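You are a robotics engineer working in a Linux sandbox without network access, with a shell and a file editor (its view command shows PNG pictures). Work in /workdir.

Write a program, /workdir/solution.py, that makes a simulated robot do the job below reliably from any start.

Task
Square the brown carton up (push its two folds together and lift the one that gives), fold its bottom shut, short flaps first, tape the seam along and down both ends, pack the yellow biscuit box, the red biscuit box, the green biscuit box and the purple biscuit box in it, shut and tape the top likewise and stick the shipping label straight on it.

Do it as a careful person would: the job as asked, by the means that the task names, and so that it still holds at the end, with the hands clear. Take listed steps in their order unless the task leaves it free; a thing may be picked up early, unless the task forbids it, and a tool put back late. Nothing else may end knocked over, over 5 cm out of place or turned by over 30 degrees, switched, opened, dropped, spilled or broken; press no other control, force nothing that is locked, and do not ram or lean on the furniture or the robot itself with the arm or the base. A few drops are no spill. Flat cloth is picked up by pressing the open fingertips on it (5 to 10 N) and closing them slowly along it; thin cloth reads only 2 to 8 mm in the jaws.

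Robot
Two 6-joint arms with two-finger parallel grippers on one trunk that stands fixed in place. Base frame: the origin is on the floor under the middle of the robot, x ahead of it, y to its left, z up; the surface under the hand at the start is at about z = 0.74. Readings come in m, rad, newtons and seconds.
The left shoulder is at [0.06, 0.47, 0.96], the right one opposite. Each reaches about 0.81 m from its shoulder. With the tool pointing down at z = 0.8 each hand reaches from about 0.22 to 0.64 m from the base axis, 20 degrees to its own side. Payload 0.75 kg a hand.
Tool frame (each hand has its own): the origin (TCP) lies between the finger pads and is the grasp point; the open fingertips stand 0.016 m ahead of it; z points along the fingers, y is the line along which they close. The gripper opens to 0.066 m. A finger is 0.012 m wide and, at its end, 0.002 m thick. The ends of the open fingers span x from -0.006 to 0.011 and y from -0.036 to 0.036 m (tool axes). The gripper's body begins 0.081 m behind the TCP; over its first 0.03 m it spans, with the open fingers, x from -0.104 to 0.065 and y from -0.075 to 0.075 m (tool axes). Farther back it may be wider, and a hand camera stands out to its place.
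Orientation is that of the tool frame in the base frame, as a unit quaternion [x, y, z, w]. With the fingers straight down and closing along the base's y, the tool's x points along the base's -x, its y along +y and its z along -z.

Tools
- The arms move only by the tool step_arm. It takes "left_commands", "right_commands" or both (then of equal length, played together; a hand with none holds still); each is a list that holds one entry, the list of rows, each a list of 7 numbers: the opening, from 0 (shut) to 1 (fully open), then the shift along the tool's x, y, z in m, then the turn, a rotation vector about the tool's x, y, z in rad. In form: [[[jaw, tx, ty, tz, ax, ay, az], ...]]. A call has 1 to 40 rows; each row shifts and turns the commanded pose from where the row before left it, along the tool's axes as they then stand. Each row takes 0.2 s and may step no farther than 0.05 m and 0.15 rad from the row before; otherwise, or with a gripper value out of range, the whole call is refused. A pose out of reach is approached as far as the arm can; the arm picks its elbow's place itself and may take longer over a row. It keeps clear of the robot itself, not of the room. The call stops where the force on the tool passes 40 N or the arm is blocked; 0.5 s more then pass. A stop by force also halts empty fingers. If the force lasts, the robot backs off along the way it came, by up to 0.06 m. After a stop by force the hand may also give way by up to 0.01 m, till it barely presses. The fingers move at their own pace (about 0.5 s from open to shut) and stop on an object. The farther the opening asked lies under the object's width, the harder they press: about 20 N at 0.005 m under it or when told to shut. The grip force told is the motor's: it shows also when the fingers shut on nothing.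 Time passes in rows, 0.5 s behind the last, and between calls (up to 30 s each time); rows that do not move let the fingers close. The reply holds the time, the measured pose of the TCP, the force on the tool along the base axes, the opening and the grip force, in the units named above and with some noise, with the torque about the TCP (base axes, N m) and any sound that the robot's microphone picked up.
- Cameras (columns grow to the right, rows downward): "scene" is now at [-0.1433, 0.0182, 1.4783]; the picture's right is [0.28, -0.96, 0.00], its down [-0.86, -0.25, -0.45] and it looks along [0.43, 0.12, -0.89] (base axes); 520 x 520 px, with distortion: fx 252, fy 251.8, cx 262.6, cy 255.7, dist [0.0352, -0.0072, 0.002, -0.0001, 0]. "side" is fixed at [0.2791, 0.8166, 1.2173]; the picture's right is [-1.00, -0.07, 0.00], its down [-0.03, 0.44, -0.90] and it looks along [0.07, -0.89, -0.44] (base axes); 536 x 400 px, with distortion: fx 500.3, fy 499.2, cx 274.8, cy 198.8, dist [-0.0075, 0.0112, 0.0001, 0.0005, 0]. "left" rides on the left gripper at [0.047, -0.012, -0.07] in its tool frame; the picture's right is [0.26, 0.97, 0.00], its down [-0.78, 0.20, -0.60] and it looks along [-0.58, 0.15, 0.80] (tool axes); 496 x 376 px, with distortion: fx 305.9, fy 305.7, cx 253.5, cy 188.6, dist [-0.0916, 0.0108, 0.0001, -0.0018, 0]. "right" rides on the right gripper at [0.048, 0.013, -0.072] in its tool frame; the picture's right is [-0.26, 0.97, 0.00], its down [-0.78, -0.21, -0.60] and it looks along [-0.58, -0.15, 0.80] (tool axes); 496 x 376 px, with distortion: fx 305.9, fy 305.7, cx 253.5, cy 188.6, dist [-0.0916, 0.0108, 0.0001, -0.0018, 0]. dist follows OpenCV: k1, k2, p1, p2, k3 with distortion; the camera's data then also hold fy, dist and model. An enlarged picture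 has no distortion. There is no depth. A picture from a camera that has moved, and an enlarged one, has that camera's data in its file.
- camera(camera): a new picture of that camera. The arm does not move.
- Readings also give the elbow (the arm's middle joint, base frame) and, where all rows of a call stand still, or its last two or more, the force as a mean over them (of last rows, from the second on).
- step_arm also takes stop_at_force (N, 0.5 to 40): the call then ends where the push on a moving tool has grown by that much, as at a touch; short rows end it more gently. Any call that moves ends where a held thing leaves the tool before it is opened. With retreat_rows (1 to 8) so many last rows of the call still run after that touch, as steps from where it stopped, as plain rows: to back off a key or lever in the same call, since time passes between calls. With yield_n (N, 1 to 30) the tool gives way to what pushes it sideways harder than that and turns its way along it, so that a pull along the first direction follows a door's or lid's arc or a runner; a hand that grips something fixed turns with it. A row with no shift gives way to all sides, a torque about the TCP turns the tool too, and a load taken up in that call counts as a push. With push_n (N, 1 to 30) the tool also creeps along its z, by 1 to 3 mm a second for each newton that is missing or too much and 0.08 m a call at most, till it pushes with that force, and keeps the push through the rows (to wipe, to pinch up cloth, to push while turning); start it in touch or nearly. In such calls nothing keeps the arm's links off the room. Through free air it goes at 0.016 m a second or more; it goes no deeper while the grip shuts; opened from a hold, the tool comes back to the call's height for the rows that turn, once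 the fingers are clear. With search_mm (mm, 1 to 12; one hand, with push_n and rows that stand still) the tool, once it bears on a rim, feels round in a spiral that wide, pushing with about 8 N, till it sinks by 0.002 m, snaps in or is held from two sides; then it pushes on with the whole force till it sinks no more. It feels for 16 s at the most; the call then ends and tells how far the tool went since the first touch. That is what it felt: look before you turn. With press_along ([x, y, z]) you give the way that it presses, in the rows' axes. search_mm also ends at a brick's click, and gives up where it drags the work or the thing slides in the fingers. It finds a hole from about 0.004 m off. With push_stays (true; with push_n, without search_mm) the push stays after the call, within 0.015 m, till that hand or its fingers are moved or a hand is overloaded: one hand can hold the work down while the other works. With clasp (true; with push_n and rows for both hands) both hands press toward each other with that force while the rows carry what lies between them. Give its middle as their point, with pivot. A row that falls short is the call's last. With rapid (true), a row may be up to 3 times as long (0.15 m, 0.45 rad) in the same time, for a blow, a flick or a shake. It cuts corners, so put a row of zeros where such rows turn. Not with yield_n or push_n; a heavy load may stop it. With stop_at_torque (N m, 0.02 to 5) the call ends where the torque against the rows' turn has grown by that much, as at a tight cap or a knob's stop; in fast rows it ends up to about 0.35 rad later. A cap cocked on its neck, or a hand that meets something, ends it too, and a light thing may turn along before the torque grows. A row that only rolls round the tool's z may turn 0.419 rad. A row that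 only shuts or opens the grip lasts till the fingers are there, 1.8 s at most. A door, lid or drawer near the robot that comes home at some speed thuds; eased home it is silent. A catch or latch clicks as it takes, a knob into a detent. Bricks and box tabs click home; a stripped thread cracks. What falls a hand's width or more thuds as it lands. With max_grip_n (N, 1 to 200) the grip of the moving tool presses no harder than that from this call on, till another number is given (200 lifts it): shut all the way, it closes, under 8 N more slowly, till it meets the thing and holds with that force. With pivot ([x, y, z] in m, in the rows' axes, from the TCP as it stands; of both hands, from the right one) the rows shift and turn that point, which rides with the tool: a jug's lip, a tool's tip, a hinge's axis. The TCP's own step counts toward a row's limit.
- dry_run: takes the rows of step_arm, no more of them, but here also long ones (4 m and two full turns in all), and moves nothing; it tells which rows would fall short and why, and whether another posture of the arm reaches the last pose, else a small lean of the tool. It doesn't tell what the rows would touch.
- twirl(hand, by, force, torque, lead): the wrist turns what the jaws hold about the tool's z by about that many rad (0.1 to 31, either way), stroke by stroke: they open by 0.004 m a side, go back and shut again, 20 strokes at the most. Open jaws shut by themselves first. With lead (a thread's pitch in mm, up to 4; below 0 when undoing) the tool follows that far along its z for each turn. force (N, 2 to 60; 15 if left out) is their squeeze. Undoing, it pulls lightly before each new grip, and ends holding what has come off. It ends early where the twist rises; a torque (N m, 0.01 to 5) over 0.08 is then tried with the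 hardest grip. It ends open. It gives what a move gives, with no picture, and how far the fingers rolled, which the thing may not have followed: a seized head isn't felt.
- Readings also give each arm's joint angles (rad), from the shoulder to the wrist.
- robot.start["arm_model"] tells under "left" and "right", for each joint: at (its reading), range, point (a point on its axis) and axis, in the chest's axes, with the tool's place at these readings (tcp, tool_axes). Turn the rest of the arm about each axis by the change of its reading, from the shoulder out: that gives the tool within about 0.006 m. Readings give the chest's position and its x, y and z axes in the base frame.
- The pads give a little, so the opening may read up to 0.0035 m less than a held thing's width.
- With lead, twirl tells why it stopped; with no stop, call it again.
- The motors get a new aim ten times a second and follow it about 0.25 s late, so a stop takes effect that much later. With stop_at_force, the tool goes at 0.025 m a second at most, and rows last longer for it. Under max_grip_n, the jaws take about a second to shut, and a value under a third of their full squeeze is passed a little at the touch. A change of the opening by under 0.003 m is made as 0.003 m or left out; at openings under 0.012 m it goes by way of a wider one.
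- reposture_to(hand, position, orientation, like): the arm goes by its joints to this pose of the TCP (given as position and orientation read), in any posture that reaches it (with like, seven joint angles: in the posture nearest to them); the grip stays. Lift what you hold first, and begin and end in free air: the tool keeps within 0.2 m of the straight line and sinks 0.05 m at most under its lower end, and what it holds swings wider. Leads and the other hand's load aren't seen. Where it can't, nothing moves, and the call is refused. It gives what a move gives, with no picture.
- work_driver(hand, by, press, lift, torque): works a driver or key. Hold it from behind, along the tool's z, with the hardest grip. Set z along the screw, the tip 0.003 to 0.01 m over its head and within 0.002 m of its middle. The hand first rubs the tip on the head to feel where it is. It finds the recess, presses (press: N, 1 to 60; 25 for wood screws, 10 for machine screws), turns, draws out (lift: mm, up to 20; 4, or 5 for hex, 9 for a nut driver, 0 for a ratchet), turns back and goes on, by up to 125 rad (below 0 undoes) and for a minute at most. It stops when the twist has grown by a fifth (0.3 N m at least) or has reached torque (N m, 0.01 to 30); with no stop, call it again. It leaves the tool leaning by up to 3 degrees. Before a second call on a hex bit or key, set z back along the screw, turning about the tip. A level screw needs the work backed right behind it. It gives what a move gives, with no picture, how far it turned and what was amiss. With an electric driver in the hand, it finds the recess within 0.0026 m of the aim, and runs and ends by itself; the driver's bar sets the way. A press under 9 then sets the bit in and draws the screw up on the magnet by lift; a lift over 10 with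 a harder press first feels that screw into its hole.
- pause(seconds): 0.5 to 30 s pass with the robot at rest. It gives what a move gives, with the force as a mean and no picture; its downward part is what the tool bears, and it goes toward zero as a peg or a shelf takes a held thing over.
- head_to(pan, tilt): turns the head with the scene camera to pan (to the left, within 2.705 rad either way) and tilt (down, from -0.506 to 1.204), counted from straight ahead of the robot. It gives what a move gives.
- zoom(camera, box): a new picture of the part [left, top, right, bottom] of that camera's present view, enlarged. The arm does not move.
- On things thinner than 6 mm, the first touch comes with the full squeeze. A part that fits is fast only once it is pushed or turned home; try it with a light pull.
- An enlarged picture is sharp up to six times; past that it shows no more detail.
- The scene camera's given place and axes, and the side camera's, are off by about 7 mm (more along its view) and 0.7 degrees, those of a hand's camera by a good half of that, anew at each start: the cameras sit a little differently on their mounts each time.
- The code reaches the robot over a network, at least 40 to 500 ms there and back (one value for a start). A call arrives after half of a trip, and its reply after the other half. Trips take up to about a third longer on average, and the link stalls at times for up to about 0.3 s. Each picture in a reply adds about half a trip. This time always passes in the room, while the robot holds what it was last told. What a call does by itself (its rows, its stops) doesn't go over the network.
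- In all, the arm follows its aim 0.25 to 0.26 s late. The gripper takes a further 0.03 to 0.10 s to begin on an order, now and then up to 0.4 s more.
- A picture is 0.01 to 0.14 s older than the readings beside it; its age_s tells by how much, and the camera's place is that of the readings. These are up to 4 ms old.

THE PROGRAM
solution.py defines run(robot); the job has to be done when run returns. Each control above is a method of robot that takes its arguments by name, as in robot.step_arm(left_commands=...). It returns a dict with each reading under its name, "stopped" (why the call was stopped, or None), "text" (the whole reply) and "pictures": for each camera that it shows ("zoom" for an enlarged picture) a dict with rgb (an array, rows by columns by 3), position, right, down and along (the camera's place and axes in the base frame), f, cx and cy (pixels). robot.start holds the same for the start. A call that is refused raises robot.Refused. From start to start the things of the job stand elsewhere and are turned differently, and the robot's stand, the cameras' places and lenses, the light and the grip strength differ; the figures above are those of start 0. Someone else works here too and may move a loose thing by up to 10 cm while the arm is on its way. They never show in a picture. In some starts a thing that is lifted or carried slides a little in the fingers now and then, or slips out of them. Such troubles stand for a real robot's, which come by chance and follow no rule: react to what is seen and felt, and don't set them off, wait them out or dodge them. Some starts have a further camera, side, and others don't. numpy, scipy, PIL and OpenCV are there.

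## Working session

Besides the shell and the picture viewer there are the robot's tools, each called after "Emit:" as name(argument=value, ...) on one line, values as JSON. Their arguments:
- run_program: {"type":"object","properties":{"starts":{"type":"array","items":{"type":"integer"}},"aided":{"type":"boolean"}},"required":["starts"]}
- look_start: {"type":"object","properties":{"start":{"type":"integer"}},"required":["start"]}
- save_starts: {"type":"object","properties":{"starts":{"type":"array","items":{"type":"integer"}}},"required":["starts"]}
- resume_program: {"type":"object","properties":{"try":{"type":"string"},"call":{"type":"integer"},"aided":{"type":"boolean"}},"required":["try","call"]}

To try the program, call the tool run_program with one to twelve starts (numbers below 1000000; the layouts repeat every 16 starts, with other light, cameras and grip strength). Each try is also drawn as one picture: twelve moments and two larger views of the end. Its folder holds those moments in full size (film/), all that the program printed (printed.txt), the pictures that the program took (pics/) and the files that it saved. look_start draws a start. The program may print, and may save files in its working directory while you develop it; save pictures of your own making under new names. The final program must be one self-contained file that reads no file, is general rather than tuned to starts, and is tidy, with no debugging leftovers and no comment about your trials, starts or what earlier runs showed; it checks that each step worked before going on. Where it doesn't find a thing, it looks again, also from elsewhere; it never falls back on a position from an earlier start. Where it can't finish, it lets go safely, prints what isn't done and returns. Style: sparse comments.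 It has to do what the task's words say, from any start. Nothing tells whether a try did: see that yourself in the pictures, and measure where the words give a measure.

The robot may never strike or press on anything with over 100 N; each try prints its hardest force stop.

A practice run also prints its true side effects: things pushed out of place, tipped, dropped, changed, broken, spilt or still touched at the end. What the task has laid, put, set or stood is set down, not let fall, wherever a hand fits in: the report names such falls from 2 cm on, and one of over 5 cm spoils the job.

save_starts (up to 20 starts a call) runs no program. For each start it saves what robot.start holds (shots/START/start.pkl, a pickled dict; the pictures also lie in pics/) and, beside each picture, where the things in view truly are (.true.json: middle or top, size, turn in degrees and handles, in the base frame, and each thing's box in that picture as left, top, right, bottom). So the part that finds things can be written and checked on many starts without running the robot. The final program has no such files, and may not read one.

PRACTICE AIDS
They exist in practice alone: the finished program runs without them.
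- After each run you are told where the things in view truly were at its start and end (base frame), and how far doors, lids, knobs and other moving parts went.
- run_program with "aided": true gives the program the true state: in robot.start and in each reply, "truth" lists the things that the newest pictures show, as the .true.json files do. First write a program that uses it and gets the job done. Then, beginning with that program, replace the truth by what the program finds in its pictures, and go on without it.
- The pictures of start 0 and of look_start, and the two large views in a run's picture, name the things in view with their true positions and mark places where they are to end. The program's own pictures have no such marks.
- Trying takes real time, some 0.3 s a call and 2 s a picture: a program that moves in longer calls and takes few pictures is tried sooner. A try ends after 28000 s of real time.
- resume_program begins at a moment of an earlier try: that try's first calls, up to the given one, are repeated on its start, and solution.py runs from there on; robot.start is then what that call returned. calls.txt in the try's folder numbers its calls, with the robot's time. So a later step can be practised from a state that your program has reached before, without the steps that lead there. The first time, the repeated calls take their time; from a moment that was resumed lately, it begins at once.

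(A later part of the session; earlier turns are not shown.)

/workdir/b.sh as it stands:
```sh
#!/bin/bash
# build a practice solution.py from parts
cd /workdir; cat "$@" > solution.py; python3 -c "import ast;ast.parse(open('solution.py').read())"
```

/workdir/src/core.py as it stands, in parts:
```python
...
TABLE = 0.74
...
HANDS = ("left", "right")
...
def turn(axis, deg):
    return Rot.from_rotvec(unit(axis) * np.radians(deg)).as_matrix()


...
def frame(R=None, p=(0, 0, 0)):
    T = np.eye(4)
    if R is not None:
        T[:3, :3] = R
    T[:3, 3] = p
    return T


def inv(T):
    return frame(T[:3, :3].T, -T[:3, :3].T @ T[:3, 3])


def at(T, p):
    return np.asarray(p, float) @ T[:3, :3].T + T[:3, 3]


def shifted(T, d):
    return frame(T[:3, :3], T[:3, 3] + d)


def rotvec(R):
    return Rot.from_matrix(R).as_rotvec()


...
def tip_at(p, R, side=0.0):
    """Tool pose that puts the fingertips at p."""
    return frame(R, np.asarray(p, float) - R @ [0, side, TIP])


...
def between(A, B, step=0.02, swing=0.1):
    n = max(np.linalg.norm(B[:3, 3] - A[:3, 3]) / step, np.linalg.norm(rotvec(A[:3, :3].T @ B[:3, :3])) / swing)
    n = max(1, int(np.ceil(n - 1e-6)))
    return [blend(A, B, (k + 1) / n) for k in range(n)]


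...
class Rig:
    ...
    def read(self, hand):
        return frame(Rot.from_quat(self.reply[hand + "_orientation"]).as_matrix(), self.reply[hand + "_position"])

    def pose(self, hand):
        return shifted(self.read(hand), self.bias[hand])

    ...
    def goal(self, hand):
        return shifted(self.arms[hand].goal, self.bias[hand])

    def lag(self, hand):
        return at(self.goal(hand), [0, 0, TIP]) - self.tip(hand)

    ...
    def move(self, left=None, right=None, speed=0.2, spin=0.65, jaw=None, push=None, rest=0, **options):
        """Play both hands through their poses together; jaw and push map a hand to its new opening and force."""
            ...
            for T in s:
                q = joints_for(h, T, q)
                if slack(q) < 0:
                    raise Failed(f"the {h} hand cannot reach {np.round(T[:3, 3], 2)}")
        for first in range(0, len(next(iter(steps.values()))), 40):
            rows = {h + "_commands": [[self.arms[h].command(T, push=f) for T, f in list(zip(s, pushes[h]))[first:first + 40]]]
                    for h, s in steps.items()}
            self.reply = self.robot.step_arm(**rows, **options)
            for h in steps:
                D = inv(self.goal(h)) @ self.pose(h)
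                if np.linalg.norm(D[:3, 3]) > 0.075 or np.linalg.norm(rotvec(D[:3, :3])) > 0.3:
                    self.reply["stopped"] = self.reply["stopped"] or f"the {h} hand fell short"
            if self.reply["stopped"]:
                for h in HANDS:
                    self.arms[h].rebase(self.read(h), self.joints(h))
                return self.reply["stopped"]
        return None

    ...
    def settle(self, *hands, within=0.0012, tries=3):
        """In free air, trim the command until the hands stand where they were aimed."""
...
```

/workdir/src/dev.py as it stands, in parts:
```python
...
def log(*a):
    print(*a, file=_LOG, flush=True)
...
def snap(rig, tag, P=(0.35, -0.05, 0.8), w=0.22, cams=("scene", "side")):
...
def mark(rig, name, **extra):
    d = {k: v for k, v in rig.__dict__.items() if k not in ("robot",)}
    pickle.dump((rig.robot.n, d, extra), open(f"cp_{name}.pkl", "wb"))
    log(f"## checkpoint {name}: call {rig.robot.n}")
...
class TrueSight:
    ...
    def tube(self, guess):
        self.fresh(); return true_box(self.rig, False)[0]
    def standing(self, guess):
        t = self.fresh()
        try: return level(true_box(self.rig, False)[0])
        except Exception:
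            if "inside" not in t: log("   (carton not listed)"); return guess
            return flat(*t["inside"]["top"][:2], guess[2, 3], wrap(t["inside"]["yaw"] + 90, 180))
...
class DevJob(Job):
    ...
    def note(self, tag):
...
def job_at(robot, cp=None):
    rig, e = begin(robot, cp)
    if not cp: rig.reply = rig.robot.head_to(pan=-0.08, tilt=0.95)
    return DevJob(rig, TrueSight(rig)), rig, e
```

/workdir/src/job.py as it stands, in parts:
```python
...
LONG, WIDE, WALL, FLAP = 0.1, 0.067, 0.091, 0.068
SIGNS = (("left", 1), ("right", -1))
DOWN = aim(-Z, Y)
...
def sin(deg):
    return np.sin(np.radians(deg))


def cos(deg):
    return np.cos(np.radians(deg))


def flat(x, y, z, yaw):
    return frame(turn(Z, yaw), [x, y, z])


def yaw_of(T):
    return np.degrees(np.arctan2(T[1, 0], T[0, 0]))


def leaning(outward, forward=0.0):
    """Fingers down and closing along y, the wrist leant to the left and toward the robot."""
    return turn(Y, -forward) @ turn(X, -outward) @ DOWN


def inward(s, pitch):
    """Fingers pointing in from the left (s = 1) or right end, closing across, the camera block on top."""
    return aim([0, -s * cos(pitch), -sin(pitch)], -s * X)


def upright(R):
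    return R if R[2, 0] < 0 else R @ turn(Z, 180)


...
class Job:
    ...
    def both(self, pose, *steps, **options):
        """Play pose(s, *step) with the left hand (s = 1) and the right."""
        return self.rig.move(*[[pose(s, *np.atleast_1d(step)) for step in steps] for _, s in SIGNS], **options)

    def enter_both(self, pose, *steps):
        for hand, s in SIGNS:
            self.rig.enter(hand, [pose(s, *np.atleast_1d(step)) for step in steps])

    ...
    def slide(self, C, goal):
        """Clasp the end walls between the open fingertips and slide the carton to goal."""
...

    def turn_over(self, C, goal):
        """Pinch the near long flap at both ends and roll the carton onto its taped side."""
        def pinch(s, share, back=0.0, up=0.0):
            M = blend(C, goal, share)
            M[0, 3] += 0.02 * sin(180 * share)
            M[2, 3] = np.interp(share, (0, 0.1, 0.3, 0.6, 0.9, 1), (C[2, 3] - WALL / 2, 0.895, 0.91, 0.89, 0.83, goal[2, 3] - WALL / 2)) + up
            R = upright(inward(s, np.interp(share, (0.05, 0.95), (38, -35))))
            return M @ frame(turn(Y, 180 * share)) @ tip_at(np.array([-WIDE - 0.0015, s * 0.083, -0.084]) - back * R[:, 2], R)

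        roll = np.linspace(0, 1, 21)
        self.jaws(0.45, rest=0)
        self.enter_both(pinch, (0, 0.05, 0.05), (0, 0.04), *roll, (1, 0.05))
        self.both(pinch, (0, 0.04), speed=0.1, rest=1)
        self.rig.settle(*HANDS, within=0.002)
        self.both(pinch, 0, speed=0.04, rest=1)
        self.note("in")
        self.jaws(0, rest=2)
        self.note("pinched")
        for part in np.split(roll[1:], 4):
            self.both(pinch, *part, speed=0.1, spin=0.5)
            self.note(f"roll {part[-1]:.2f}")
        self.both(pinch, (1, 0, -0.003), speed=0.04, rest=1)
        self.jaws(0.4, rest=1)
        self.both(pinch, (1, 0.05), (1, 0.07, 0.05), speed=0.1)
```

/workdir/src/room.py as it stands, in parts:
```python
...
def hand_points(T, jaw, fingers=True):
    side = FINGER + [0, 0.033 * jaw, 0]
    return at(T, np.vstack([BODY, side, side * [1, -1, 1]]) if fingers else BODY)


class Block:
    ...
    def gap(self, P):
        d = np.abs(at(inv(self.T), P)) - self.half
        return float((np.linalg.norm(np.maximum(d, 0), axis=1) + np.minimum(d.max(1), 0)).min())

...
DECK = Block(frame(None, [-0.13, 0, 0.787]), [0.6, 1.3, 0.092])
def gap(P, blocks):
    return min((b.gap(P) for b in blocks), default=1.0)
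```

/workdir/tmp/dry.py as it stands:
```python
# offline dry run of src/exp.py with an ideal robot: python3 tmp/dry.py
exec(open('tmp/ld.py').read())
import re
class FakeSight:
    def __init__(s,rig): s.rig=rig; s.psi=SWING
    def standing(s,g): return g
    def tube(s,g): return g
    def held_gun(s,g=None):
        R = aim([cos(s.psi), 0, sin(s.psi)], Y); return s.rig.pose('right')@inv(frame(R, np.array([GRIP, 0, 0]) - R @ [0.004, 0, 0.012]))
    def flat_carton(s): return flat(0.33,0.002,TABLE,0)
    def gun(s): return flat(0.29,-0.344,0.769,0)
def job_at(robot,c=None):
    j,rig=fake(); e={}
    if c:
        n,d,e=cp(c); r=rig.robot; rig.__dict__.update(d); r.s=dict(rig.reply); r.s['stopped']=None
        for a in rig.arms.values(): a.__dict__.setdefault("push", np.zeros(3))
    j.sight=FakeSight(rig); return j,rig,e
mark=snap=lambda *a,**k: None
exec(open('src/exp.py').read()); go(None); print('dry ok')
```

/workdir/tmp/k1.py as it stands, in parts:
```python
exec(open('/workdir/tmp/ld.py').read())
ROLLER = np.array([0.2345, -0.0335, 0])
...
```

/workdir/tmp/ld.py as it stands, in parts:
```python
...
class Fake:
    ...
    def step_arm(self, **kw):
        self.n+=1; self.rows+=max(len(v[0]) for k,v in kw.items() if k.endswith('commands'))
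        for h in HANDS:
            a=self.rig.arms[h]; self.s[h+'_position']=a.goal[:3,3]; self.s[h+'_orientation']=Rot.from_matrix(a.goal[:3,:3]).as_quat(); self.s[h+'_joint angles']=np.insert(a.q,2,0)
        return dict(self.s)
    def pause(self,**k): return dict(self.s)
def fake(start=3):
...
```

Emit:
resume_program(try="063_start3", call=215, aided=true)

```text
start 3: the program ran to its end; ended at 364 s after 16 calls; force stops 0; side effects: parcel left top is still touched; parcel right top is still touched; picture: runs/064_start3/film.png
truly, at the start (base frame, m): brown carton middle [0.33, 0.002, 0.742], turned -90.0 degrees; yellow biscuit box middle [0.529, 0.051, 0.756], turned -179.0 degrees; brown carton inside top [0.29, 0.002, 0.811], turned -90.0 degrees; red biscuit box middle [0.515, -0.021, 0.756], turned -1.0 degrees; green biscuit box middle [0.515, -0.105, 0.756], turned 1.0 degrees; purple biscuit box middle [0.541, -0.204, 0.756], turned 139.0 degrees; shipping label middle [0.433, 0.2, 0.815], turned -90.0 degrees; brown carton back wall middle [0.33, -0.132, 0.75], turned to 178.0 degrees (shut 90.0, open 0.0); brown carton right wall middle [0.33, -0.165, 0.744], turned to 2.0 degrees (shut 90.0, open 0.0); brown carton back bottom flap middle [0.25, -0.132, 0.75], turned to 0.0 degrees (shut 90.0, open 0.0); brown carton back top flap middle [0.41, -0.132, 0.75], turned to 0.0 degrees (shut 90.0, open 0.0); brown carton right bottom flap middle [0.254, -0.165, 0.744], turned to -0.0 degrees (shut 90.0, open 0.0); brown carton right top flap middle [0.406, -0.165, 0.744], turned to -0.0 degrees (shut 90.0, open 0.0); brown carton left bottom flap middle [0.254, 0.035, 0.748], turned to 0.0 degrees (shut 90.0, open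 0.0); brown carton front bottom flap middle [0.25, 0.002, 0.742], turned to 0.0 degrees (shut 90.0, open 0.0); red tape gun middle [0.383, -0.327, 0.769], turned 0.0 degrees
truly, at the end (base frame, m): brown carton middle [0.253, -0.003, 0.854], turned -87.0 degrees; yellow biscuit box middle [0.529, 0.051, 0.756], turned -179.0 degrees; brown carton inside top [0.322, 0.001, 0.894], turned -87.0 degrees; red biscuit box middle [0.515, -0.021, 0.756], turned -1.0 degrees; green biscuit box middle [0.515, -0.105, 0.756], turned 1.0 degrees; purple biscuit box middle [0.541, -0.204, 0.756], turned 139.0 degrees; shipping label middle [0.433, 0.2, 0.815], turned -90.0 degrees; brown carton right top flap middle [0.328, -0.102, 0.778], turned to 1.4 degrees (shut 90.0, open 0.0); brown carton left top flap middle [0.316, 0.101, 0.778], turned to 0.0 degrees (shut 90.0, open 0.0); brown carton left wall middle [0.316, 0.101, 0.854], turned to 87.9 degrees (shut 90.0, open 0.0); brown carton right wall middle [0.328, -0.103, 0.854], turned to 87.9 degrees (shut 90.0, open 0.0); brown carton front top flap middle [0.253, -0.003, 0.774], turned to 0.9 degrees (shut 90.0, open 0.0); brown carton left bottom flap middle [0.317, 0.066, 0.896], turned to 90.0 degrees (shut 90.0, open 0.0); brown carton right bottom flap middle [0.327, -0.068, 0.896], turned to 90.0 degrees (shut 90.0, open 0.0); brown carton front bottom flap middle [0.287, -0.001, 0.899], turned to 90.3 degrees (shut 90.0, open 0.0); brown carton back top flap middle [0.392, 0.001, 0.774], turned to -0.5 degrees (shut 90.0, open 0.0)
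truly, parts that move: brown carton back wall turns from 90 (shut) to 0 (open) degrees: 178 at the start, 178 to 178 on the way, 178 at the end; brown carton right wall turns from 90 (shut) to 0 (open) degrees: 2 at the start, 2 to 87.9 on the way, 87.9 at the end; brown carton back bottom flap turns from 90 (shut) to 0 (open) degrees: 0 at the start, 0 to 89.9 on the way, 89.8 at the end; brown carton back top flap turns from 90 (shut) to 0 (open) degrees: 0 at the start, -0.7 to 0 on the way, -0.5 at the end; brown carton right bottom flap turns from 90 (shut) to 0 (open) degrees: -0 at the start, -0 to 90.3 on the way, 90 at the end; brown carton right top flap turns from 90 (shut) to 0 (open) degrees: -0 at the start, -0 to 1.4 on the way, 1.4 at the end; brown carton left bottom flap turns from 90 (shut) to 0 (open) degrees: 0 at the start, 0 to 90 on the way, 90 at the end; brown carton front bottom flap turns from 90 (shut) to 0 (open) degrees: 0 at the start, 0 to 90.4 on the way, 90.3 at the end
```

```bash
cd /workdir && CUT=450 ./L 2 500 's*.png'
```

```text
runs/064_start3
218 entered: lag [-2 0 -4] [ 0 1 -3] o 29.6 29.6 box [ 0.322 -0.002 0.854] yaw 3 bb=90 fb=90 lb=90 rb=90 ft=1 
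220 back: lag [-1 2 -2] [-2 0 -2] o 29.6 29.6 box [ 0.322 -0.002 0.854] yaw 3 bb=90 fb=90 lb=90 rb=90 ft=1 
time_s: 359.1
left_position: [0.2476, 0.12, 0.8068]
left_orientation: [0.615, 0.653, -0.306, 0.319]
left_ft_force: [-2.0, 3.0, 4.7]
left_torque: [0.13, 0.04, 0.06]
left_opening: 0.0296
left_grip_force: 0.2
left_joint angles: [0.819, 0.396, 0.0, 2.433, -0.92, -0.698, 0.323]
left_elbow: [0.1767, 0.345, 1.214]
right_position: [0.2632, -0.1319, 0.8061]
right_orientation: [0.654, -0.617, -0.319, -0.301]
right_ft_force: [-2.2, -4.2, 4.8]
right_torque: [-0.16, -0.01, -0.04]
right_opening: 0.0296
right_grip_force: 0.1
right_joint angles: [0.707, 0.415, 0.0, 2.375, 1.929, 0.735, -2.719]
right_elbow: [0.1932, -0.356, 1.211]
left joints allow a turn about the tool's z of: [0.0, -2.443]
right joints allow a turn about the tool's z of: [3.84, -0.349]
chest position: [-0.0001, 0.0, 0.9601]
chest axes: [[1.0, 0.0, 0.0], [0.0, 1.0, 0.0], [0.0, 0.0, 1.0]]
head pan, tilt: [-0.08, 0.948]
 ?? call 222 ["left hand out of reach, approached as far as the arm can: row 2 (row 2: the arm would meet the robot's body; short by 0.003 m and 0.0 rad)"]
222 in 0.03: lag [ 0 -1 -4] [-2 0 -1] o 29.6 29.6 box [ 0.322 -0.002 0.854] yaw 3 z[ 0. -0. -1.] fb=90 lb=90 rb=90 bt=-0 ft=1 
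 ?? call 224 ["left hand out of reach, approached as far as the arm can: row 1 (row 1: the arm would meet the robot's body; short by 0.005 m and 0.0 rad)"]
224 in 0.02: lag [ 0 -8 -10] [-3 4 -4] o 29.6 29.6 box [ 0.322 -0.002 0.854] yaw 3 z[ 0. -0. -1.] fb=90 lb=90 rb=90 bt=-0 ft=1 
 ?? call 226 ["left hand out of reach, approached as far as the arm can: row 1 (row 1: the arm would meet the robot's body; short by 0.005 m and 0.0 rad)"]
226 in 0.01: lag [ 0 -16 -16] [-3 9 -7] o 29.6 29.6 box [ 0.322 -0.002 0.854] yaw 3 z[ 0. -0. -1.] fb=90 lb=90 rb=90 bt=-0 ft=1 
 ?? call 228 ["left hand out of reach, approached as far as the arm can: row 1 (row 1: the arm would meet the robot's body; short by 0.005 m and 0.0 rad)"]
228 in 0: lag [ 1 -24 -22] [ -4 13 -11] o 29.6 29.6 box [ 0.322 -0.001 0.854] yaw 3 fb=90 lb=90 rb=90 bt=-0 ft=1 rt=1 
```

View /workdir/tmp/m.png

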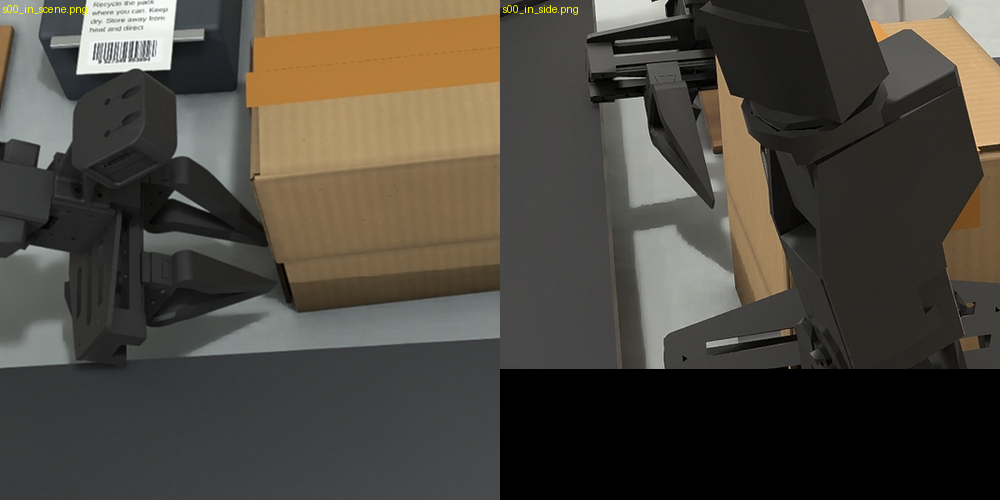

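```bash
cd /workdir; cat tmp/lay.py; python3 tmp/lay.py; ls tmp/*.png
```

```text
import json,glob,cv2,numpy as np
ims=[]
for s in range(16):
    T={}
    for f in glob.glob(f'shots/{s}/pics/*.true.json'):
        for t in json.load(open(f))['things']: T[t['name']]=t
    im=np.full((330,420,3),255,np.uint8)
    px=lambda x,y:(int(210-y*440),int(330-x*440))
    def rect(c,sz,yaw,col,fill=False):
        a=np.radians(yaw); u=np.array([np.cos(a),np.sin(a)]); v=np.array([-u[1],u[0]])
        P=np.array([px(*(np.array(c[:2])+i*u*sz[0]/2+j*v*sz[1]/2)) for i,j in((1,1),(1,-1),(-1,-1),(-1,1))])
        (cv2.fillPoly(im,[P],col) if fill else cv2.polylines(im,[P],True,col,1))
    for g in np.arange(-0.4,0.41,0.1): cv2.line(im,px(0,g),px(0.75,g),(200,200,200) if abs(g)>0.01 else (120,120,120))
    for g in np.arange(0.1,0.71,0.1): cv2.line(im,px(g,-0.5),px(g,0.5),(200,200,200)); cv2.putText(im,f"{g:.1f}",px(g,0.47),0,0.35,(0,0,0))
    cv2.line(im,px(0.17,-0.5),px(0.17,0.5),(0,0,0))
    cols={'yellow':(0,200,230),'red b':(0,0,220),'green':(0,170,0),'purple':(160,0,140)}
    for n,t in T.items():
        if n=='brown carton':
            a=np.radians(t['yaw']); rect(np.array(t['centre'][:2])+0.067*np.array([np.cos(a),np.sin(a)]),(0.334,0.228),t['yaw'],(40,90,160))
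        elif 'size' in t and 'centre' in t:
            c=[v for k,v in cols.items() if n.startswith(k)]
            rect(t['centre'],t['size'],t['yaw'],c[0] if c else (60,60,60),bool(c))
    cv2.putText(im,str(s),(5,18),0,0.6,(0,0,255),2)
    ims.append(im[:290])
cv2.imwrite('tmp/m.png',np.vstack([np.hstack(ims[i:i+4]) for i in range(0,16,4)]))
tmp/a.png
tmp/m.png
tmp/m2.png
tmp/scenes.png
tmp/scenes0.png
tmp/scenes1.png
tmp/scenes2.png
tmp/scenes3.png
```

View /workdir/tmp/m.png

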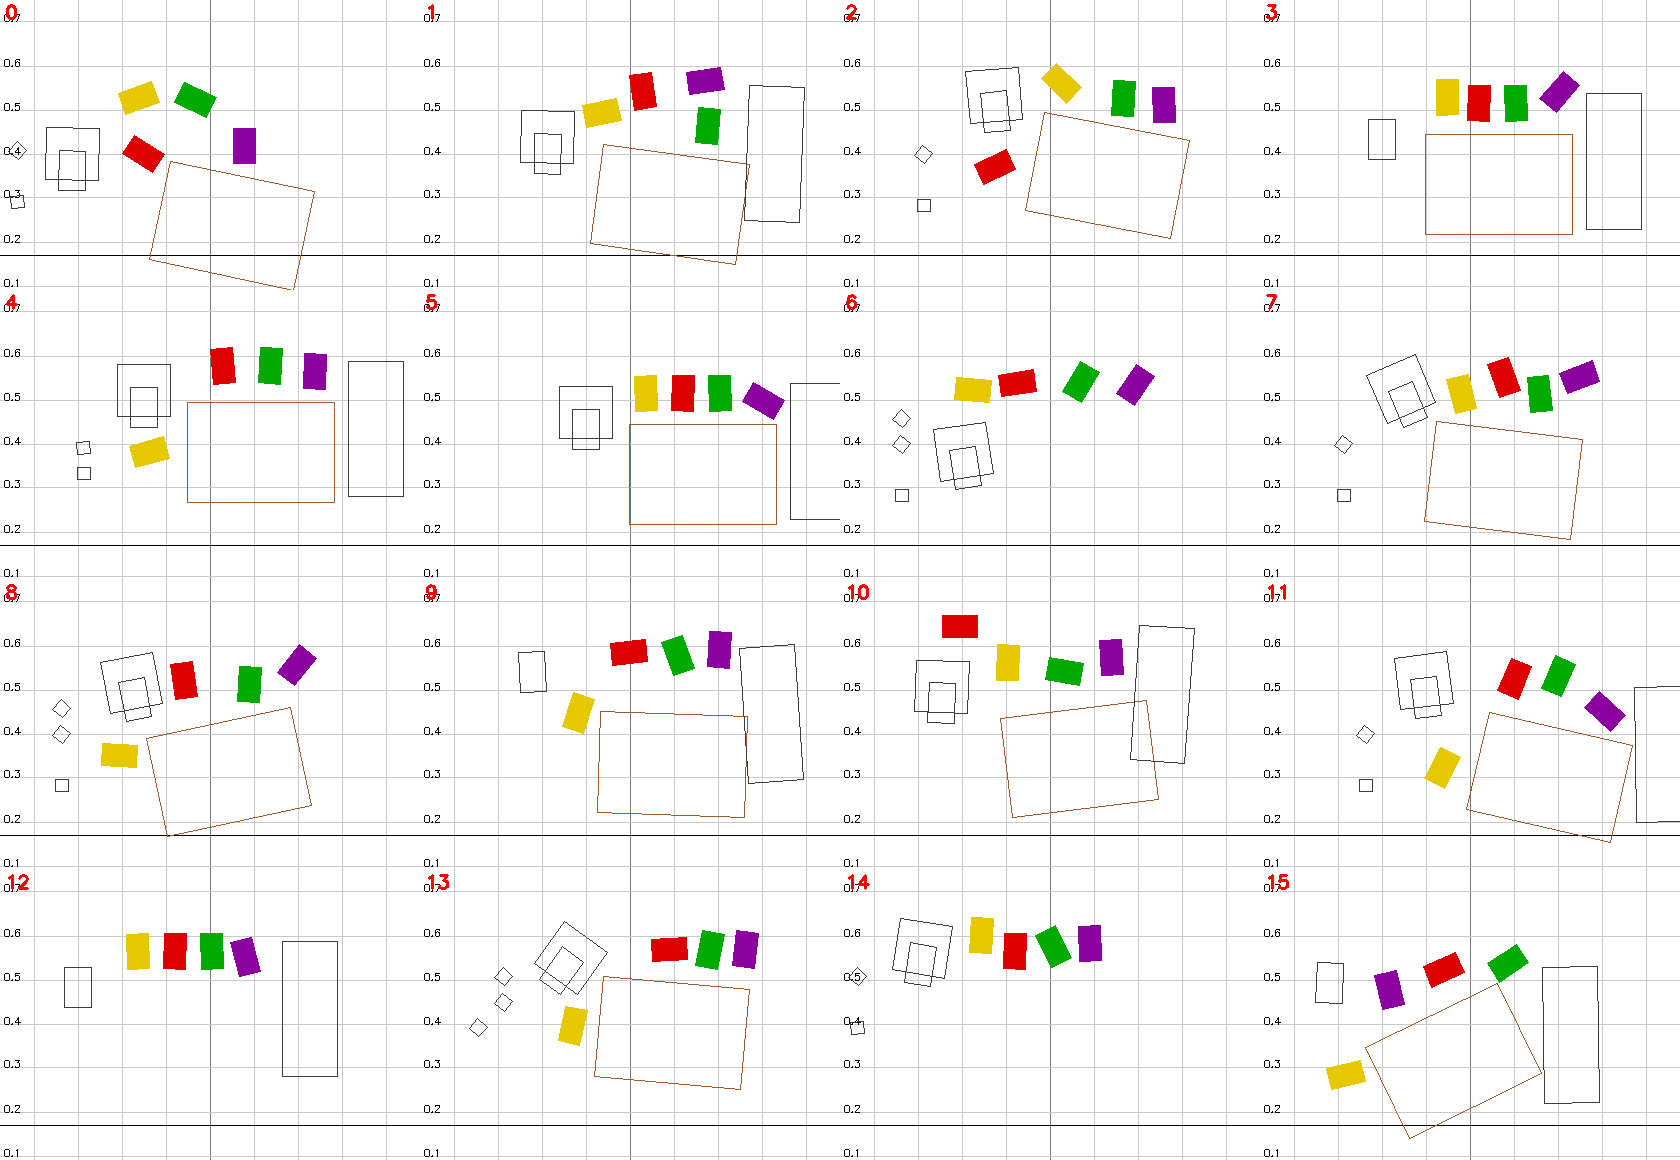

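```bash
cd /workdir && cat > src/exp.py <<'E'
import re
def go(robot):
    j, rig, e = job_at(robot, "063_start3/cp_slid.pkl"); C = e["C"]; G = e["G"]
    def probe(hand, T0, d, tag):
        last = rig.arms[hand].cmd; rows = []; poses = []
        up = shifted(T0, [0.05, 0, 0.1])
        for T in between(last, up, 0.3, 1.0) + [T0] + [shifted(T0, np.array(d) * 0.004 * k) for k in range(1, 34)]:
            D = inv(last) @ T; rows.append([0.5, *map(float, D[:3, 3]), *map(float, rotvec(D[:3, :3]))]); poses.append(T); last = T
        r = rig.robot._r.dry_run(**{hand + "_commands": [rows[:40]]})
        t = r["text"]; m = re.search(r"row (\d+): the arm would meet", t)
        if m:
            T = poses[int(m.group(1)) - 1]
            log(tag, "row", m.group(1), T[:3, 3].round(3), "gap", round(DECK.gap(hand_points(T, 0.5)), 4), round(DECK.gap(hand_points(T, 1)), 4))
        else: log(tag, t[:200].replace("\n", " "))
    for pitch in (20, 38, 50):
        for z in (0.77, 0.80):
            probe("left", tip_at([0.33, 0.09, z], upright(inward(1, pitch))), -X, f"in {pitch} {z}")
    for z in (0.745, 0.78, 0.82):
        probe("left", tip_at([0.33, 0.15, z], DOWN), -X, f"down {z}")
        probe("left", tip_at([0.33, 0.15, z], turn(Z, 180) @ DOWN), -X, f"down180 {z}")
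        probe("left", tip_at([0.33, 0.15, z], turn(Z, -90) @ DOWN), -X, f"down-90 {z}")
        probe("left", tip_at([0.33, 0.15, z], leaning(28)), -X, f"lean28 {z}")
        probe("left", tip_at([0.36, 0.15, z], leaning(0, 43)), -X, f"fwd43 {z}")
    probe("left", tip_at([0.14, 0.2, 0.95], DOWN), -Z, "above")
E
./b.sh src/core.py src/room.py src/job.py src/dev.py src/exp.py
```

```text
(no output)
```

Emit:
resume_program(try="063_start3", call=215, aided=true)

```text
start 3: the program ran to its end; ended at 356 s after 22 calls; force stops 0; side effects: none; picture: runs/065_start3/film.png
truly, at the start (base frame, m): brown carton middle [0.33, 0.002, 0.742], turned -90.0 degrees; yellow biscuit box middle [0.529, 0.051, 0.756], turned -179.0 degrees; brown carton inside top [0.29, 0.002, 0.811], turned -90.0 degrees; red biscuit box middle [0.515, -0.021, 0.756], turned -1.0 degrees; green biscuit box middle [0.515, -0.105, 0.756], turned 1.0 degrees; purple biscuit box middle [0.541, -0.204, 0.756], turned 139.0 degrees; shipping label middle [0.433, 0.2, 0.815], turned -90.0 degrees; brown carton back wall middle [0.33, -0.132, 0.75], turned to 178.0 degrees (shut 90.0, open 0.0); brown carton right wall middle [0.33, -0.165, 0.744], turned to 2.0 degrees (shut 90.0, open 0.0); brown carton back bottom flap middle [0.25, -0.132, 0.75], turned to 0.0 degrees (shut 90.0, open 0.0); brown carton back top flap middle [0.41, -0.132, 0.75], turned to 0.0 degrees (shut 90.0, open 0.0); brown carton right bottom flap middle [0.254, -0.165, 0.744], turned to -0.0 degrees (shut 90.0, open 0.0); brown carton right top flap middle [0.406, -0.165, 0.744], turned to -0.0 degrees (shut 90.0, open 0.0); brown carton left bottom flap middle [0.254, 0.035, 0.748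], turned to 0.0 degrees (shut 90.0, open 0.0); brown carton front bottom flap middle [0.25, 0.002, 0.742], turned to 0.0 degrees (shut 90.0, open 0.0); red tape gun middle [0.383, -0.327, 0.769], turned 0.0 degrees
truly, at the end (base frame, m): brown carton middle [0.253, -0.003, 0.854], turned -87.0 degrees; yellow biscuit box middle [0.529, 0.051, 0.756], turned -179.0 degrees; brown carton inside top [0.322, 0.001, 0.894], turned -87.0 degrees; red biscuit box middle [0.515, -0.021, 0.756], turned -1.0 degrees; green biscuit box middle [0.515, -0.105, 0.756], turned 1.0 degrees; purple biscuit box middle [0.541, -0.204, 0.756], turned 139.0 degrees; shipping label middle [0.433, 0.2, 0.815], turned -90.0 degrees; brown carton right wall middle [0.328, -0.103, 0.854], turned to 87.9 degrees (shut 90.0, open 0.0); brown carton left wall middle [0.316, 0.1, 0.854], turned to 87.9 degrees (shut 90.0, open 0.0); brown carton right bottom flap middle [0.327, -0.069, 0.896], turned to 90.0 degrees (shut 90.0, open 0.0); brown carton left bottom flap middle [0.317, 0.066, 0.896], turned to 90.0 degrees (shut 90.0, open 0.0); brown carton right top flap middle [0.328, -0.103, 0.778], turned to -0.0 degrees (shut 90.0, open 0.0); brown carton back bottom flap middle [0.357, -0.002, 0.9], turned to 89.8 degrees (shut 90.0, open 0.0); brown carton front bottom flap middle [0.287, -0.001, 0.899], turned to 90.4 degrees (shut 90.0, open 0.0); brown carton back wall middle [0.392, 0.0, 0.854], turned to 92.1 degrees (shut 90.0, open 0.0); label feeder middle [0.471, 0.2, 0.777], turned -90.0 degrees
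truly, parts that move: brown carton back wall turns from 90 (shut) to 0 (open) degrees: 178 at the start, 92.1 to 178 on the way, 92.1 at the end; brown carton right wall turns from 90 (shut) to 0 (open) degrees: 2 at the start, 2 to 87.9 on the way, 87.9 at the end; brown carton back bottom flap turns from 90 (shut) to 0 (open) degrees: 0 at the start, 0 to 89.8 on the way, 89.8 at the end; brown carton back top flap turns from 90 (shut) to 0 (open) degrees: 0 at the start, 0 to 0 on the way, 0 at the end; brown carton right bottom flap turns from 90 (shut) to 0 (open) degrees: -0 at the start, -0 to 90 on the way, 90 at the end; brown carton right top flap turns from 90 (shut) to 0 (open) degrees: -0 at the start, -0 to -0 on the way, -0 at the end; brown carton left bottom flap turns from 90 (shut) to 0 (open) degrees: 0 at the start, 0 to 90 on the way, 90 at the end; brown carton front bottom flap turns from 90 (shut) to 0 (open) degrees: 0 at the start, 0 to 90.4 on the way, 90.4 at the end
```

```bash
cd /workdir && CUT=250 ./L
```

```text
runs/065_start3
in 20 0.77 row 23 [0.246 0.105 0.775] gap 0.001 0.001
in 20 0.8 row 23 [0.246 0.105 0.805] gap 0.001 0.001
in 38 0.77 row 23 [0.246 0.103 0.78 ] gap 0.001 0.001
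in 38 0.8 row 27 [0.23 0.103 0.81 ] gap 0.0095 0.0021
in 50 0.77 row 24 [0.242 0.1 0.782] gap -0.003 -0.003
in 50 0.8 row 28 [0.226 0.1 0.812] gap 0.015 -0.0012
down 0.745 left hand would fall short: row 3, 4, 5, 6, 7, 8, 9, 10, 11, 12, 13, 14, 15, 16, 17, 18, 19, 20, 21, 22, 23, 24, 25, 26, 27, 28, 29, 30, 31, 32, 33, 34, 35, 36, 37 (row 3: joint 6 at its end (1 is at 
down180 0.745 left hand would fall short: row 3, 4, 5, 6, 7, 8, 9, 10, 11, 12, 13, 14, 15, 16, 17, 18, 19, 20, 21, 22, 23, 24, 25, 26, 27, 28, 29, 30, 31, 32, 33, 34, 35, 36, 37 (row 3: joint 4 at its end (1 is at 
down-90 0.745 left hand would fall short: row 2, 3, 4, 5, 6, 7, 8, 9, 10, 11, 12, 13, 14, 15, 16, 17, 18, 19, 20, 21, 22, 23, 24, 25, 26, 27, 28, 29, 30, 31, 32, 33, 34, 35, 36 (row 2: joint 4 at its end (1 is at t
lean28 0.745 left hand would fall short: row 2, 3, 28, 29, 30, 31, 32, 33, 34, 35, 36 (row 2: joint 6 at its end (1 is at the shoulder); short by 0.005 m and 0.122 rad; no clear posture reaches the last pose from 
fwd43 0.745 row 22 [0.273 0.15 0.757] gap -0.0091 -0.0091
down 0.78 left hand would fall short: row 2, 3, 4, 5, 6, 7, 8, 9, 10, 11, 12, 13, 14, 15, 16, 17, 18, 19, 20, 21, 22, 23, 24, 25, 26, 27, 28, 29, 30, 31, 32, 33, 34, 35, 36, 37 (row 2: joint 6 at its end (1 is 
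down180 0.78 left hand would fall short: row 3, 4, 5, 6, 7, 8, 9, 10, 11, 12, 13, 14, 15, 16, 17, 18, 19, 20, 21, 22, 23, 24, 25, 26, 27, 28, 29, 30, 31, 32, 33, 34, 35, 36, 37 (row 3: joint 4 at its end (1 is at 
down-90 0.78 left hand would fall short: row 2, 3, 4, 5, 6, 7, 8, 9, 10, 11, 12, 13, 14, 15, 16, 17, 18, 19, 20, 21, 22, 23, 24, 25, 26, 27, 28, 29, 30, 31, 32, 33, 34, 35, 36 (row 2: joint 4 at its end (1 is at t
lean28 0.78 left hand would fall short: row 2, 3, 36 (row 2: joint 6 at its end (1 is at the shoulder); short by 0.004 m and 0.192 rad; no clear posture reaches the last pose from here; it does with the tool turn
fwd43 0.78 row 22 [0.273 0.15 0.792] gap -0.0091 -0.0091
down 0.82 left hand would fall short: row 2, 3, 4, 5, 6, 7, 8, 9, 10, 11, 12, 13, 14, 15, 16, 17, 18, 19, 20, 21, 22, 23, 24, 25, 26, 27, 28, 29, 30, 31, 32, 33, 34, 35, 36, 37 (row 2: joint 6 at its end (1 is 
down180 0.82 left hand would fall short: row 3, 4, 5, 6, 7, 8, 9, 10, 11, 12, 13, 14, 15, 16, 17, 18, 19, 20, 21, 22, 23, 24, 25, 26, 27, 28, 29, 30, 31, 32, 33, 34, 35, 36, 37 (row 3: joint 4 at its end (1 is at 
down-90 0.82 left hand would fall short: row 2, 3, 4, 5, 6, 7, 8, 9, 10, 11, 12, 13, 14, 15, 16, 17, 18, 19, 20, 21, 22, 23, 24, 25, 26, 27, 28, 29, 30, 31, 32, 33, 34, 35, 36 (row 2: joint 4 at its end (1 is at t
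lean28 0.82 left hand would fall short: row 2, 3, 4, 5, 6, 7, 8, 9, 10, 11, 12, 13, 14, 15, 16, 17, 18, 19, 20, 21, 22, 23, 24, 25, 26, 27, 28, 29, 30, 31, 32, 33, 34, 35, 36 (row 2: joint 6 at its end (1 is at t
fwd43 0.82 every row is in reach
above left hand would fall short: row 2, 3, 4, 5, 6, 7, 8, 9, 10, 11, 12, 13, 14, 15, 16, 17, 18, 19, 20, 21, 22, 23, 24, 25, 26, 27, 28, 29, 30, 31, 32, 33, 34, 35, 36, 37 (row 2: joint 6 at its end (1 is 
```

```bash
cd /workdir && python3 - <<'E'
s=open('src/core.py').read()
s=s.replace('''            for h in steps:
                D = inv(self.goal(h)) @ self.pose(h)
                if np.linalg.norm(D[:3, 3]) > 0.075 or np.linalg.norm(rotvec(D[:3, :3])) > 0.3:
''','''            for h in steps:
                if np.linalg.norm(self.lag(h)) > 0.075 or f"{h} hand out of reach" in self.reply["text"]:
''')
open('src/core.py','w').write(s)
E
cat > src/exp.py <<'E'
def go(robot):
    j, rig, e = job_at(robot, "059_start3/cp_taped.pkl"); C = e["C"]; G = e["G"]
    D = flat(0.348, 0, C[2, 3], 0)
    j.slide(C, D); j.note("slid"); D = j.sight.standing(D); mark(rig, "slid", C=D, G=G)
    E = flat(0.32, -0.01, TABLE + WALL + 0.003, 0)
    j.turn_over(D, E); j.note("over"); E = j.sight.standing(E); mark(rig, "over", C=E, G=G)
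    snap(rig, "over", P=(0.31, -0.03, 0.85), w=0.25)
E
cat >> tmp/dry.py <<'E'
E
python3 - <<'E'
s=open('/workdir/tmp/ld.py').read()
s=s.replace('''        self.n+=1; self.rows''','''        self.n+=1
        for h in HANDS:
            g=DECK.gap(hand_points(self.rig.arms[h].goal,self.rig.arms[h].jaw))
            if g<0.018: print('deck gap',self.n,h,round(g,3))
        self.rows''')
open('/workdir/tmp/ld.py','w').write(s)
E
python3 tmp/dry.py && ./b.sh src/core.py src/room.py src/job.py src/dev.py src/exp.py
```

```text
deck gap 4 left 0.014
dry ok
```

Emit:
resume_program(try="059_start3", call=204, aided=true)

```text
start 3: the program ran to its end; ended at 385 s after 35 calls; force stops 0; side effects: none; picture: runs/066_start3/film.png
truly, at the start (base frame, m): brown carton middle [0.33, 0.002, 0.742], turned -90.0 degrees; yellow biscuit box middle [0.529, 0.051, 0.756], turned -179.0 degrees; brown carton inside top [0.29, 0.002, 0.811], turned -90.0 degrees; red biscuit box middle [0.515, -0.021, 0.756], turned -1.0 degrees; green biscuit box middle [0.515, -0.105, 0.756], turned 1.0 degrees; purple biscuit box middle [0.541, -0.204, 0.756], turned 139.0 degrees; shipping label middle [0.433, 0.2, 0.815], turned -90.0 degrees; brown carton back wall middle [0.33, -0.132, 0.75], turned to 178.0 degrees (shut 90.0, open 0.0); brown carton right wall middle [0.33, -0.165, 0.744], turned to 2.0 degrees (shut 90.0, open 0.0); brown carton back bottom flap middle [0.25, -0.132, 0.75], turned to 0.0 degrees (shut 90.0, open 0.0); brown carton back top flap middle [0.41, -0.132, 0.75], turned to 0.0 degrees (shut 90.0, open 0.0); brown carton right bottom flap middle [0.254, -0.165, 0.744], turned to -0.0 degrees (shut 90.0, open 0.0); brown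 carton right top flap middle [0.406, -0.165, 0.744], turned to -0.0 degrees (shut 90.0, open 0.0); brown carton left bottom flap middle [0.254, 0.035, 0.748], turned to 0.0 degrees (shut 90.0, open 0.0); brown carton front bottom flap middle [0.25, 0.002, 0.742], turned to 0.0 degrees (shut 90.0, open 0.0); red tape gun middle [0.383, -0.327, 0.769], turned 0.0 degrees
truly, at the end (base frame, m): brown carton middle [0.332, 0.043, 0.88], turned -85.0 degrees; yellow biscuit box middle [0.529, 0.051, 0.756], turned -179.0 degrees; red biscuit box middle [0.515, -0.021, 0.756], turned -1.0 degrees; green biscuit box middle [0.515, -0.105, 0.756], turned 1.0 degrees; purple biscuit box middle [0.541, -0.204, 0.756], turned 139.0 degrees; shipping label middle [0.433, 0.2, 0.815], turned -90.0 degrees; brown carton front bottom flap middle [0.377, 0.047, 0.846], turned to 90.3 degrees (shut 90.0, open 0.0); brown carton left wall middle [0.323, 0.142, 0.811], turned to 87.9 degrees (shut 90.0, open 0.0); brown carton right wall middle [0.342, -0.061, 0.811], turned to 87.9 degrees (shut 90.0, open 0.0); brown carton front top flap middle [0.252, 0.036, 0.88], turned to 1.0 degrees (shut 90.0, open 0.0); brown carton right bottom flap middle [0.38, -0.022, 0.81], turned to 90.0 degrees (shut 90.0, open 0.0); brown carton left top flap middle [0.247, 0.135, 0.811], turned to 0.6 degrees (shut 90.0, open 0.0); label feeder middle [0.471, 0.2, 0.777], turned -90.0 degrees; brown carton right top flap middle [0.266, -0.067, 0.811], turned to 0.6 degrees (shut 90.0, open 0.0); brown carton back bottom flap middle [0.378, 0.043, 0.776], turned to 89.8 degrees (shut 90.0, open 0.0); red tape gun middle [0.399, -0.334, 0.769], turned -1.0 degrees
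truly, parts that move: brown carton back wall turns from 90 (shut) to 0 (open) degrees: 178 at the start, 92.1 to 178 on the way, 92.1 at the end; brown carton right wall turns from 90 (shut) to 0 (open) degrees: 2 at the start, 2 to 87.9 on the way, 87.9 at the end; brown carton back bottom flap turns from 90 (shut) to 0 (open) degrees: 0 at the start, 0 to 89.9 on the way, 89.8 at the end; brown carton back top flap turns from 90 (shut) to 0 (open) degrees: 0 at the start, -0.7 to 1.2 on the way, 1.2 at the end; brown carton right bottom flap turns from 90 (shut) to 0 (open) degrees: -0 at the start, -0 to 90.3 on the way, 90 at the end; brown carton right top flap turns from 90 (shut) to 0 (open) degrees: -0 at the start, -0 to 7.7 on the way, 0.6 at the end; brown carton left bottom flap turns from 90 (shut) to 0 (open) degrees: 0 at the start, 0 to 90 on the way, 90 at the end; brown carton front bottom flap turns from 90 (shut) to 0 (open) degrees: 0 at the start, 0 to 90.4 on the way, 90.3 at the end
```

```bash
cd /workdir && ./L 2 500 's*.png'
```

```text
runs/066_start3
213 slid: lag [ 3 2 -5] [ 2 0 -1] o 59.7 59.7 box [ 0.344 -0.001 0.854] yaw 3 z[ 0. -0. -1.] bb=90 fb=90 lb=90 rb=90 
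## checkpoint slid: call 215
221 in: lag [-2 -5 7] [0 3 3] o 29.6 29.6 box [ 0.371 -0.001 0.868] yaw 5 z[-0.24 -0.02 -0.97] fb=90 lb=90 rb=90 bt=0 ft=1 lt=7 rt=8 
223 pinched: lag [-2 -5 7] [0 3 3] o 1.2 2.0 box [ 0.375 -0.003 0.869] yaw 3 z[-0.24 -0. -0.97] fb=90 lb=90 rb=90 bt=0 ft=3 lt=6 rt=6 
225 roll 0.25: lag [-3 -3 -1] [-2 3 2] o 0.8 2.0 box [ 0.391 -0.005 0.896] yaw 1 z[-0.89 -0.01 -0.46] fb=90 lb=90 rb=90 bt=0 ft=3 lt=6 rt=6 
 !! call 227 step_arm stopped: stopped in row 6 (left hand): the held thing left the tool; the commanded pose is now the measured one 
227 roll 0.50: lag [0 0 0] [0 0 0] o 0.0 0.0 box [0.34 0.037 0.811] yaw 4 z[-1. -0.06 -0. ] bb=90 fb=90 lb=90 rb=90 bt=1 ft=1 lt=1 rt=1 stopped in row 6 (left hand): the held thing left the tool; the commanded pose is now the measured one
229 roll 0.75: lag [-3 -3 2] [6 1 4] o 0.0 0.0 box [0.34 0.037 0.811] yaw 4 z[-1. -0.06 -0. ] bb=90 fb=90 lb=90 rb=90 ft=1 lt=1 rt=1 
231 roll 1.00: lag [-6 -1 -1] [7 3 7] o 0.0 0.0 box [0.344 0.037 0.813] yaw 4 z[-1. -0.06 0.05] bb=90 fb=90 lb=90 rb=90 ft=1 lt=1 rt=1 
235 over: lag [1 0 1] [5 3 6] o 26.1 26.1 box [0.332 0.041 0.811] yaw 5 z[-1. -0.09 0. ] bb=90 fb=90 lb=90 rb=90 ft=1 lt=1 rt=1 
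## checkpoint over: call 237
```

View /workdir/tmp/m.png

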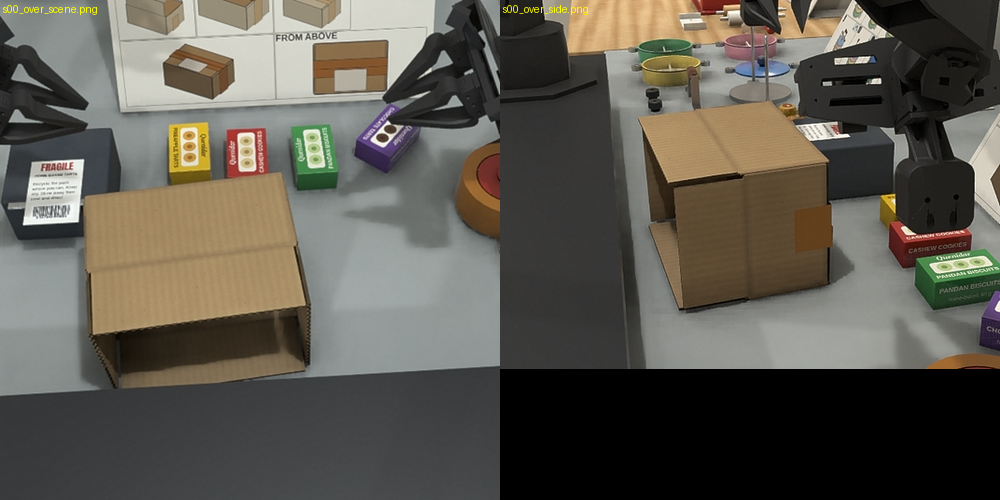

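```bash
cd /workdir && python3 - <<'E'
s=open('src/job.py').read()
i=s.index('    def turn_over(self')
s=s[:i]+'''    def lay_down(self, C, x):
        """Clasp the end walls between three fingertips and tip the carton onto its far wall, its middle at x."""
        def body(share, up=0.0):
            z = TABLE + up + (WIDE + 0.0035) * sin(90 * share) + (WALL / 2 + FLAP) * cos(90 * share)
            return flat(C[0, 3] + share * (x - C[0, 3]), C[1, 3], z, yaw_of(C)) @ frame(turn(Y, 90 * share))

        def clasp(s, share, back=0.0, up=0.0):
            B = body(share, up)
            R = C[:3, :3] @ turn(Y, 0 if s > 0 else 90 * share - 45) @ upright(inward(s, 6))
            return tip_at(at(B, [-0.046 if s > 0 else -0.036, s * (LONG + 0.002 + back), 0.005]), R)

        def squeeze(force):
            return {hand: -s * force * C[:3, 1] for hand, s in SIGNS}

        roll = [(v, 0, 0.008 * min(1, 5 * v, 5 - 5 * v)) for v in np.linspace(0, 1, 11)]
        self.rig.move(jaw={"left": 0, "right": 0.85})
        self.enter_both(clasp, (0, 0.03, 0.06), (0, 0.02), *roll, (1, 0.03, 0.06))
        self.both(clasp, (0, 0.02), speed=0.1, rest=1)
        self.rig.settle(*HANDS, within=0.002)
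        self.both(clasp, 0, speed=0.04, push=squeeze(11), rest=1)
        self.note("clasped")
        for part in np.array_split(roll[1:], 3):
            self.both(clasp, *part, speed=0.08, spin=0.4, rest=1)
            self.note(f"roll {part[-1][0]:.2f}")
        self.both(clasp, (1, 0.02), speed=0.05, push=squeeze(0))
        self.both(clasp, (1, 0.04, 0.08))
        return body(1) @ frame(np.column_stack([-Y, -X, -Z]))
'''
open('src/job.py','w').write(s)
E
cat > src/exp.py <<'E'
def go(robot):
    j, rig, e = job_at(robot, "063_start3/cp_slid.pkl"); C = e["C"]; G = e["G"]
    K = j.lay_down(C, 0.335); j.note("lying"); log(K.round(3)); K = j.sight.tube(K); log(K.round(3)); mark(rig, "lying", K=K, G=G)
    snap(rig, "over", P=(0.31, -0.03, 0.85), w=0.25)
E
python3 tmp/dry.py && ./b.sh src/core.py src/room.py src/job.py src/dev.py src/exp.py
```

```text
[[ 0.056 -0.    -0.998  0.335]
 [-0.998 -0.    -0.056 -0.002]
 [ 0.     1.    -0.     0.81 ]
 [ 0.     0.     0.     1.   ]]
[[ 0.056 -0.    -0.998  0.335]
 [-0.998 -0.    -0.056 -0.002]
 [ 0.     1.    -0.     0.81 ]
 [ 0.     0.     0.     1.   ]]
dry ok
```

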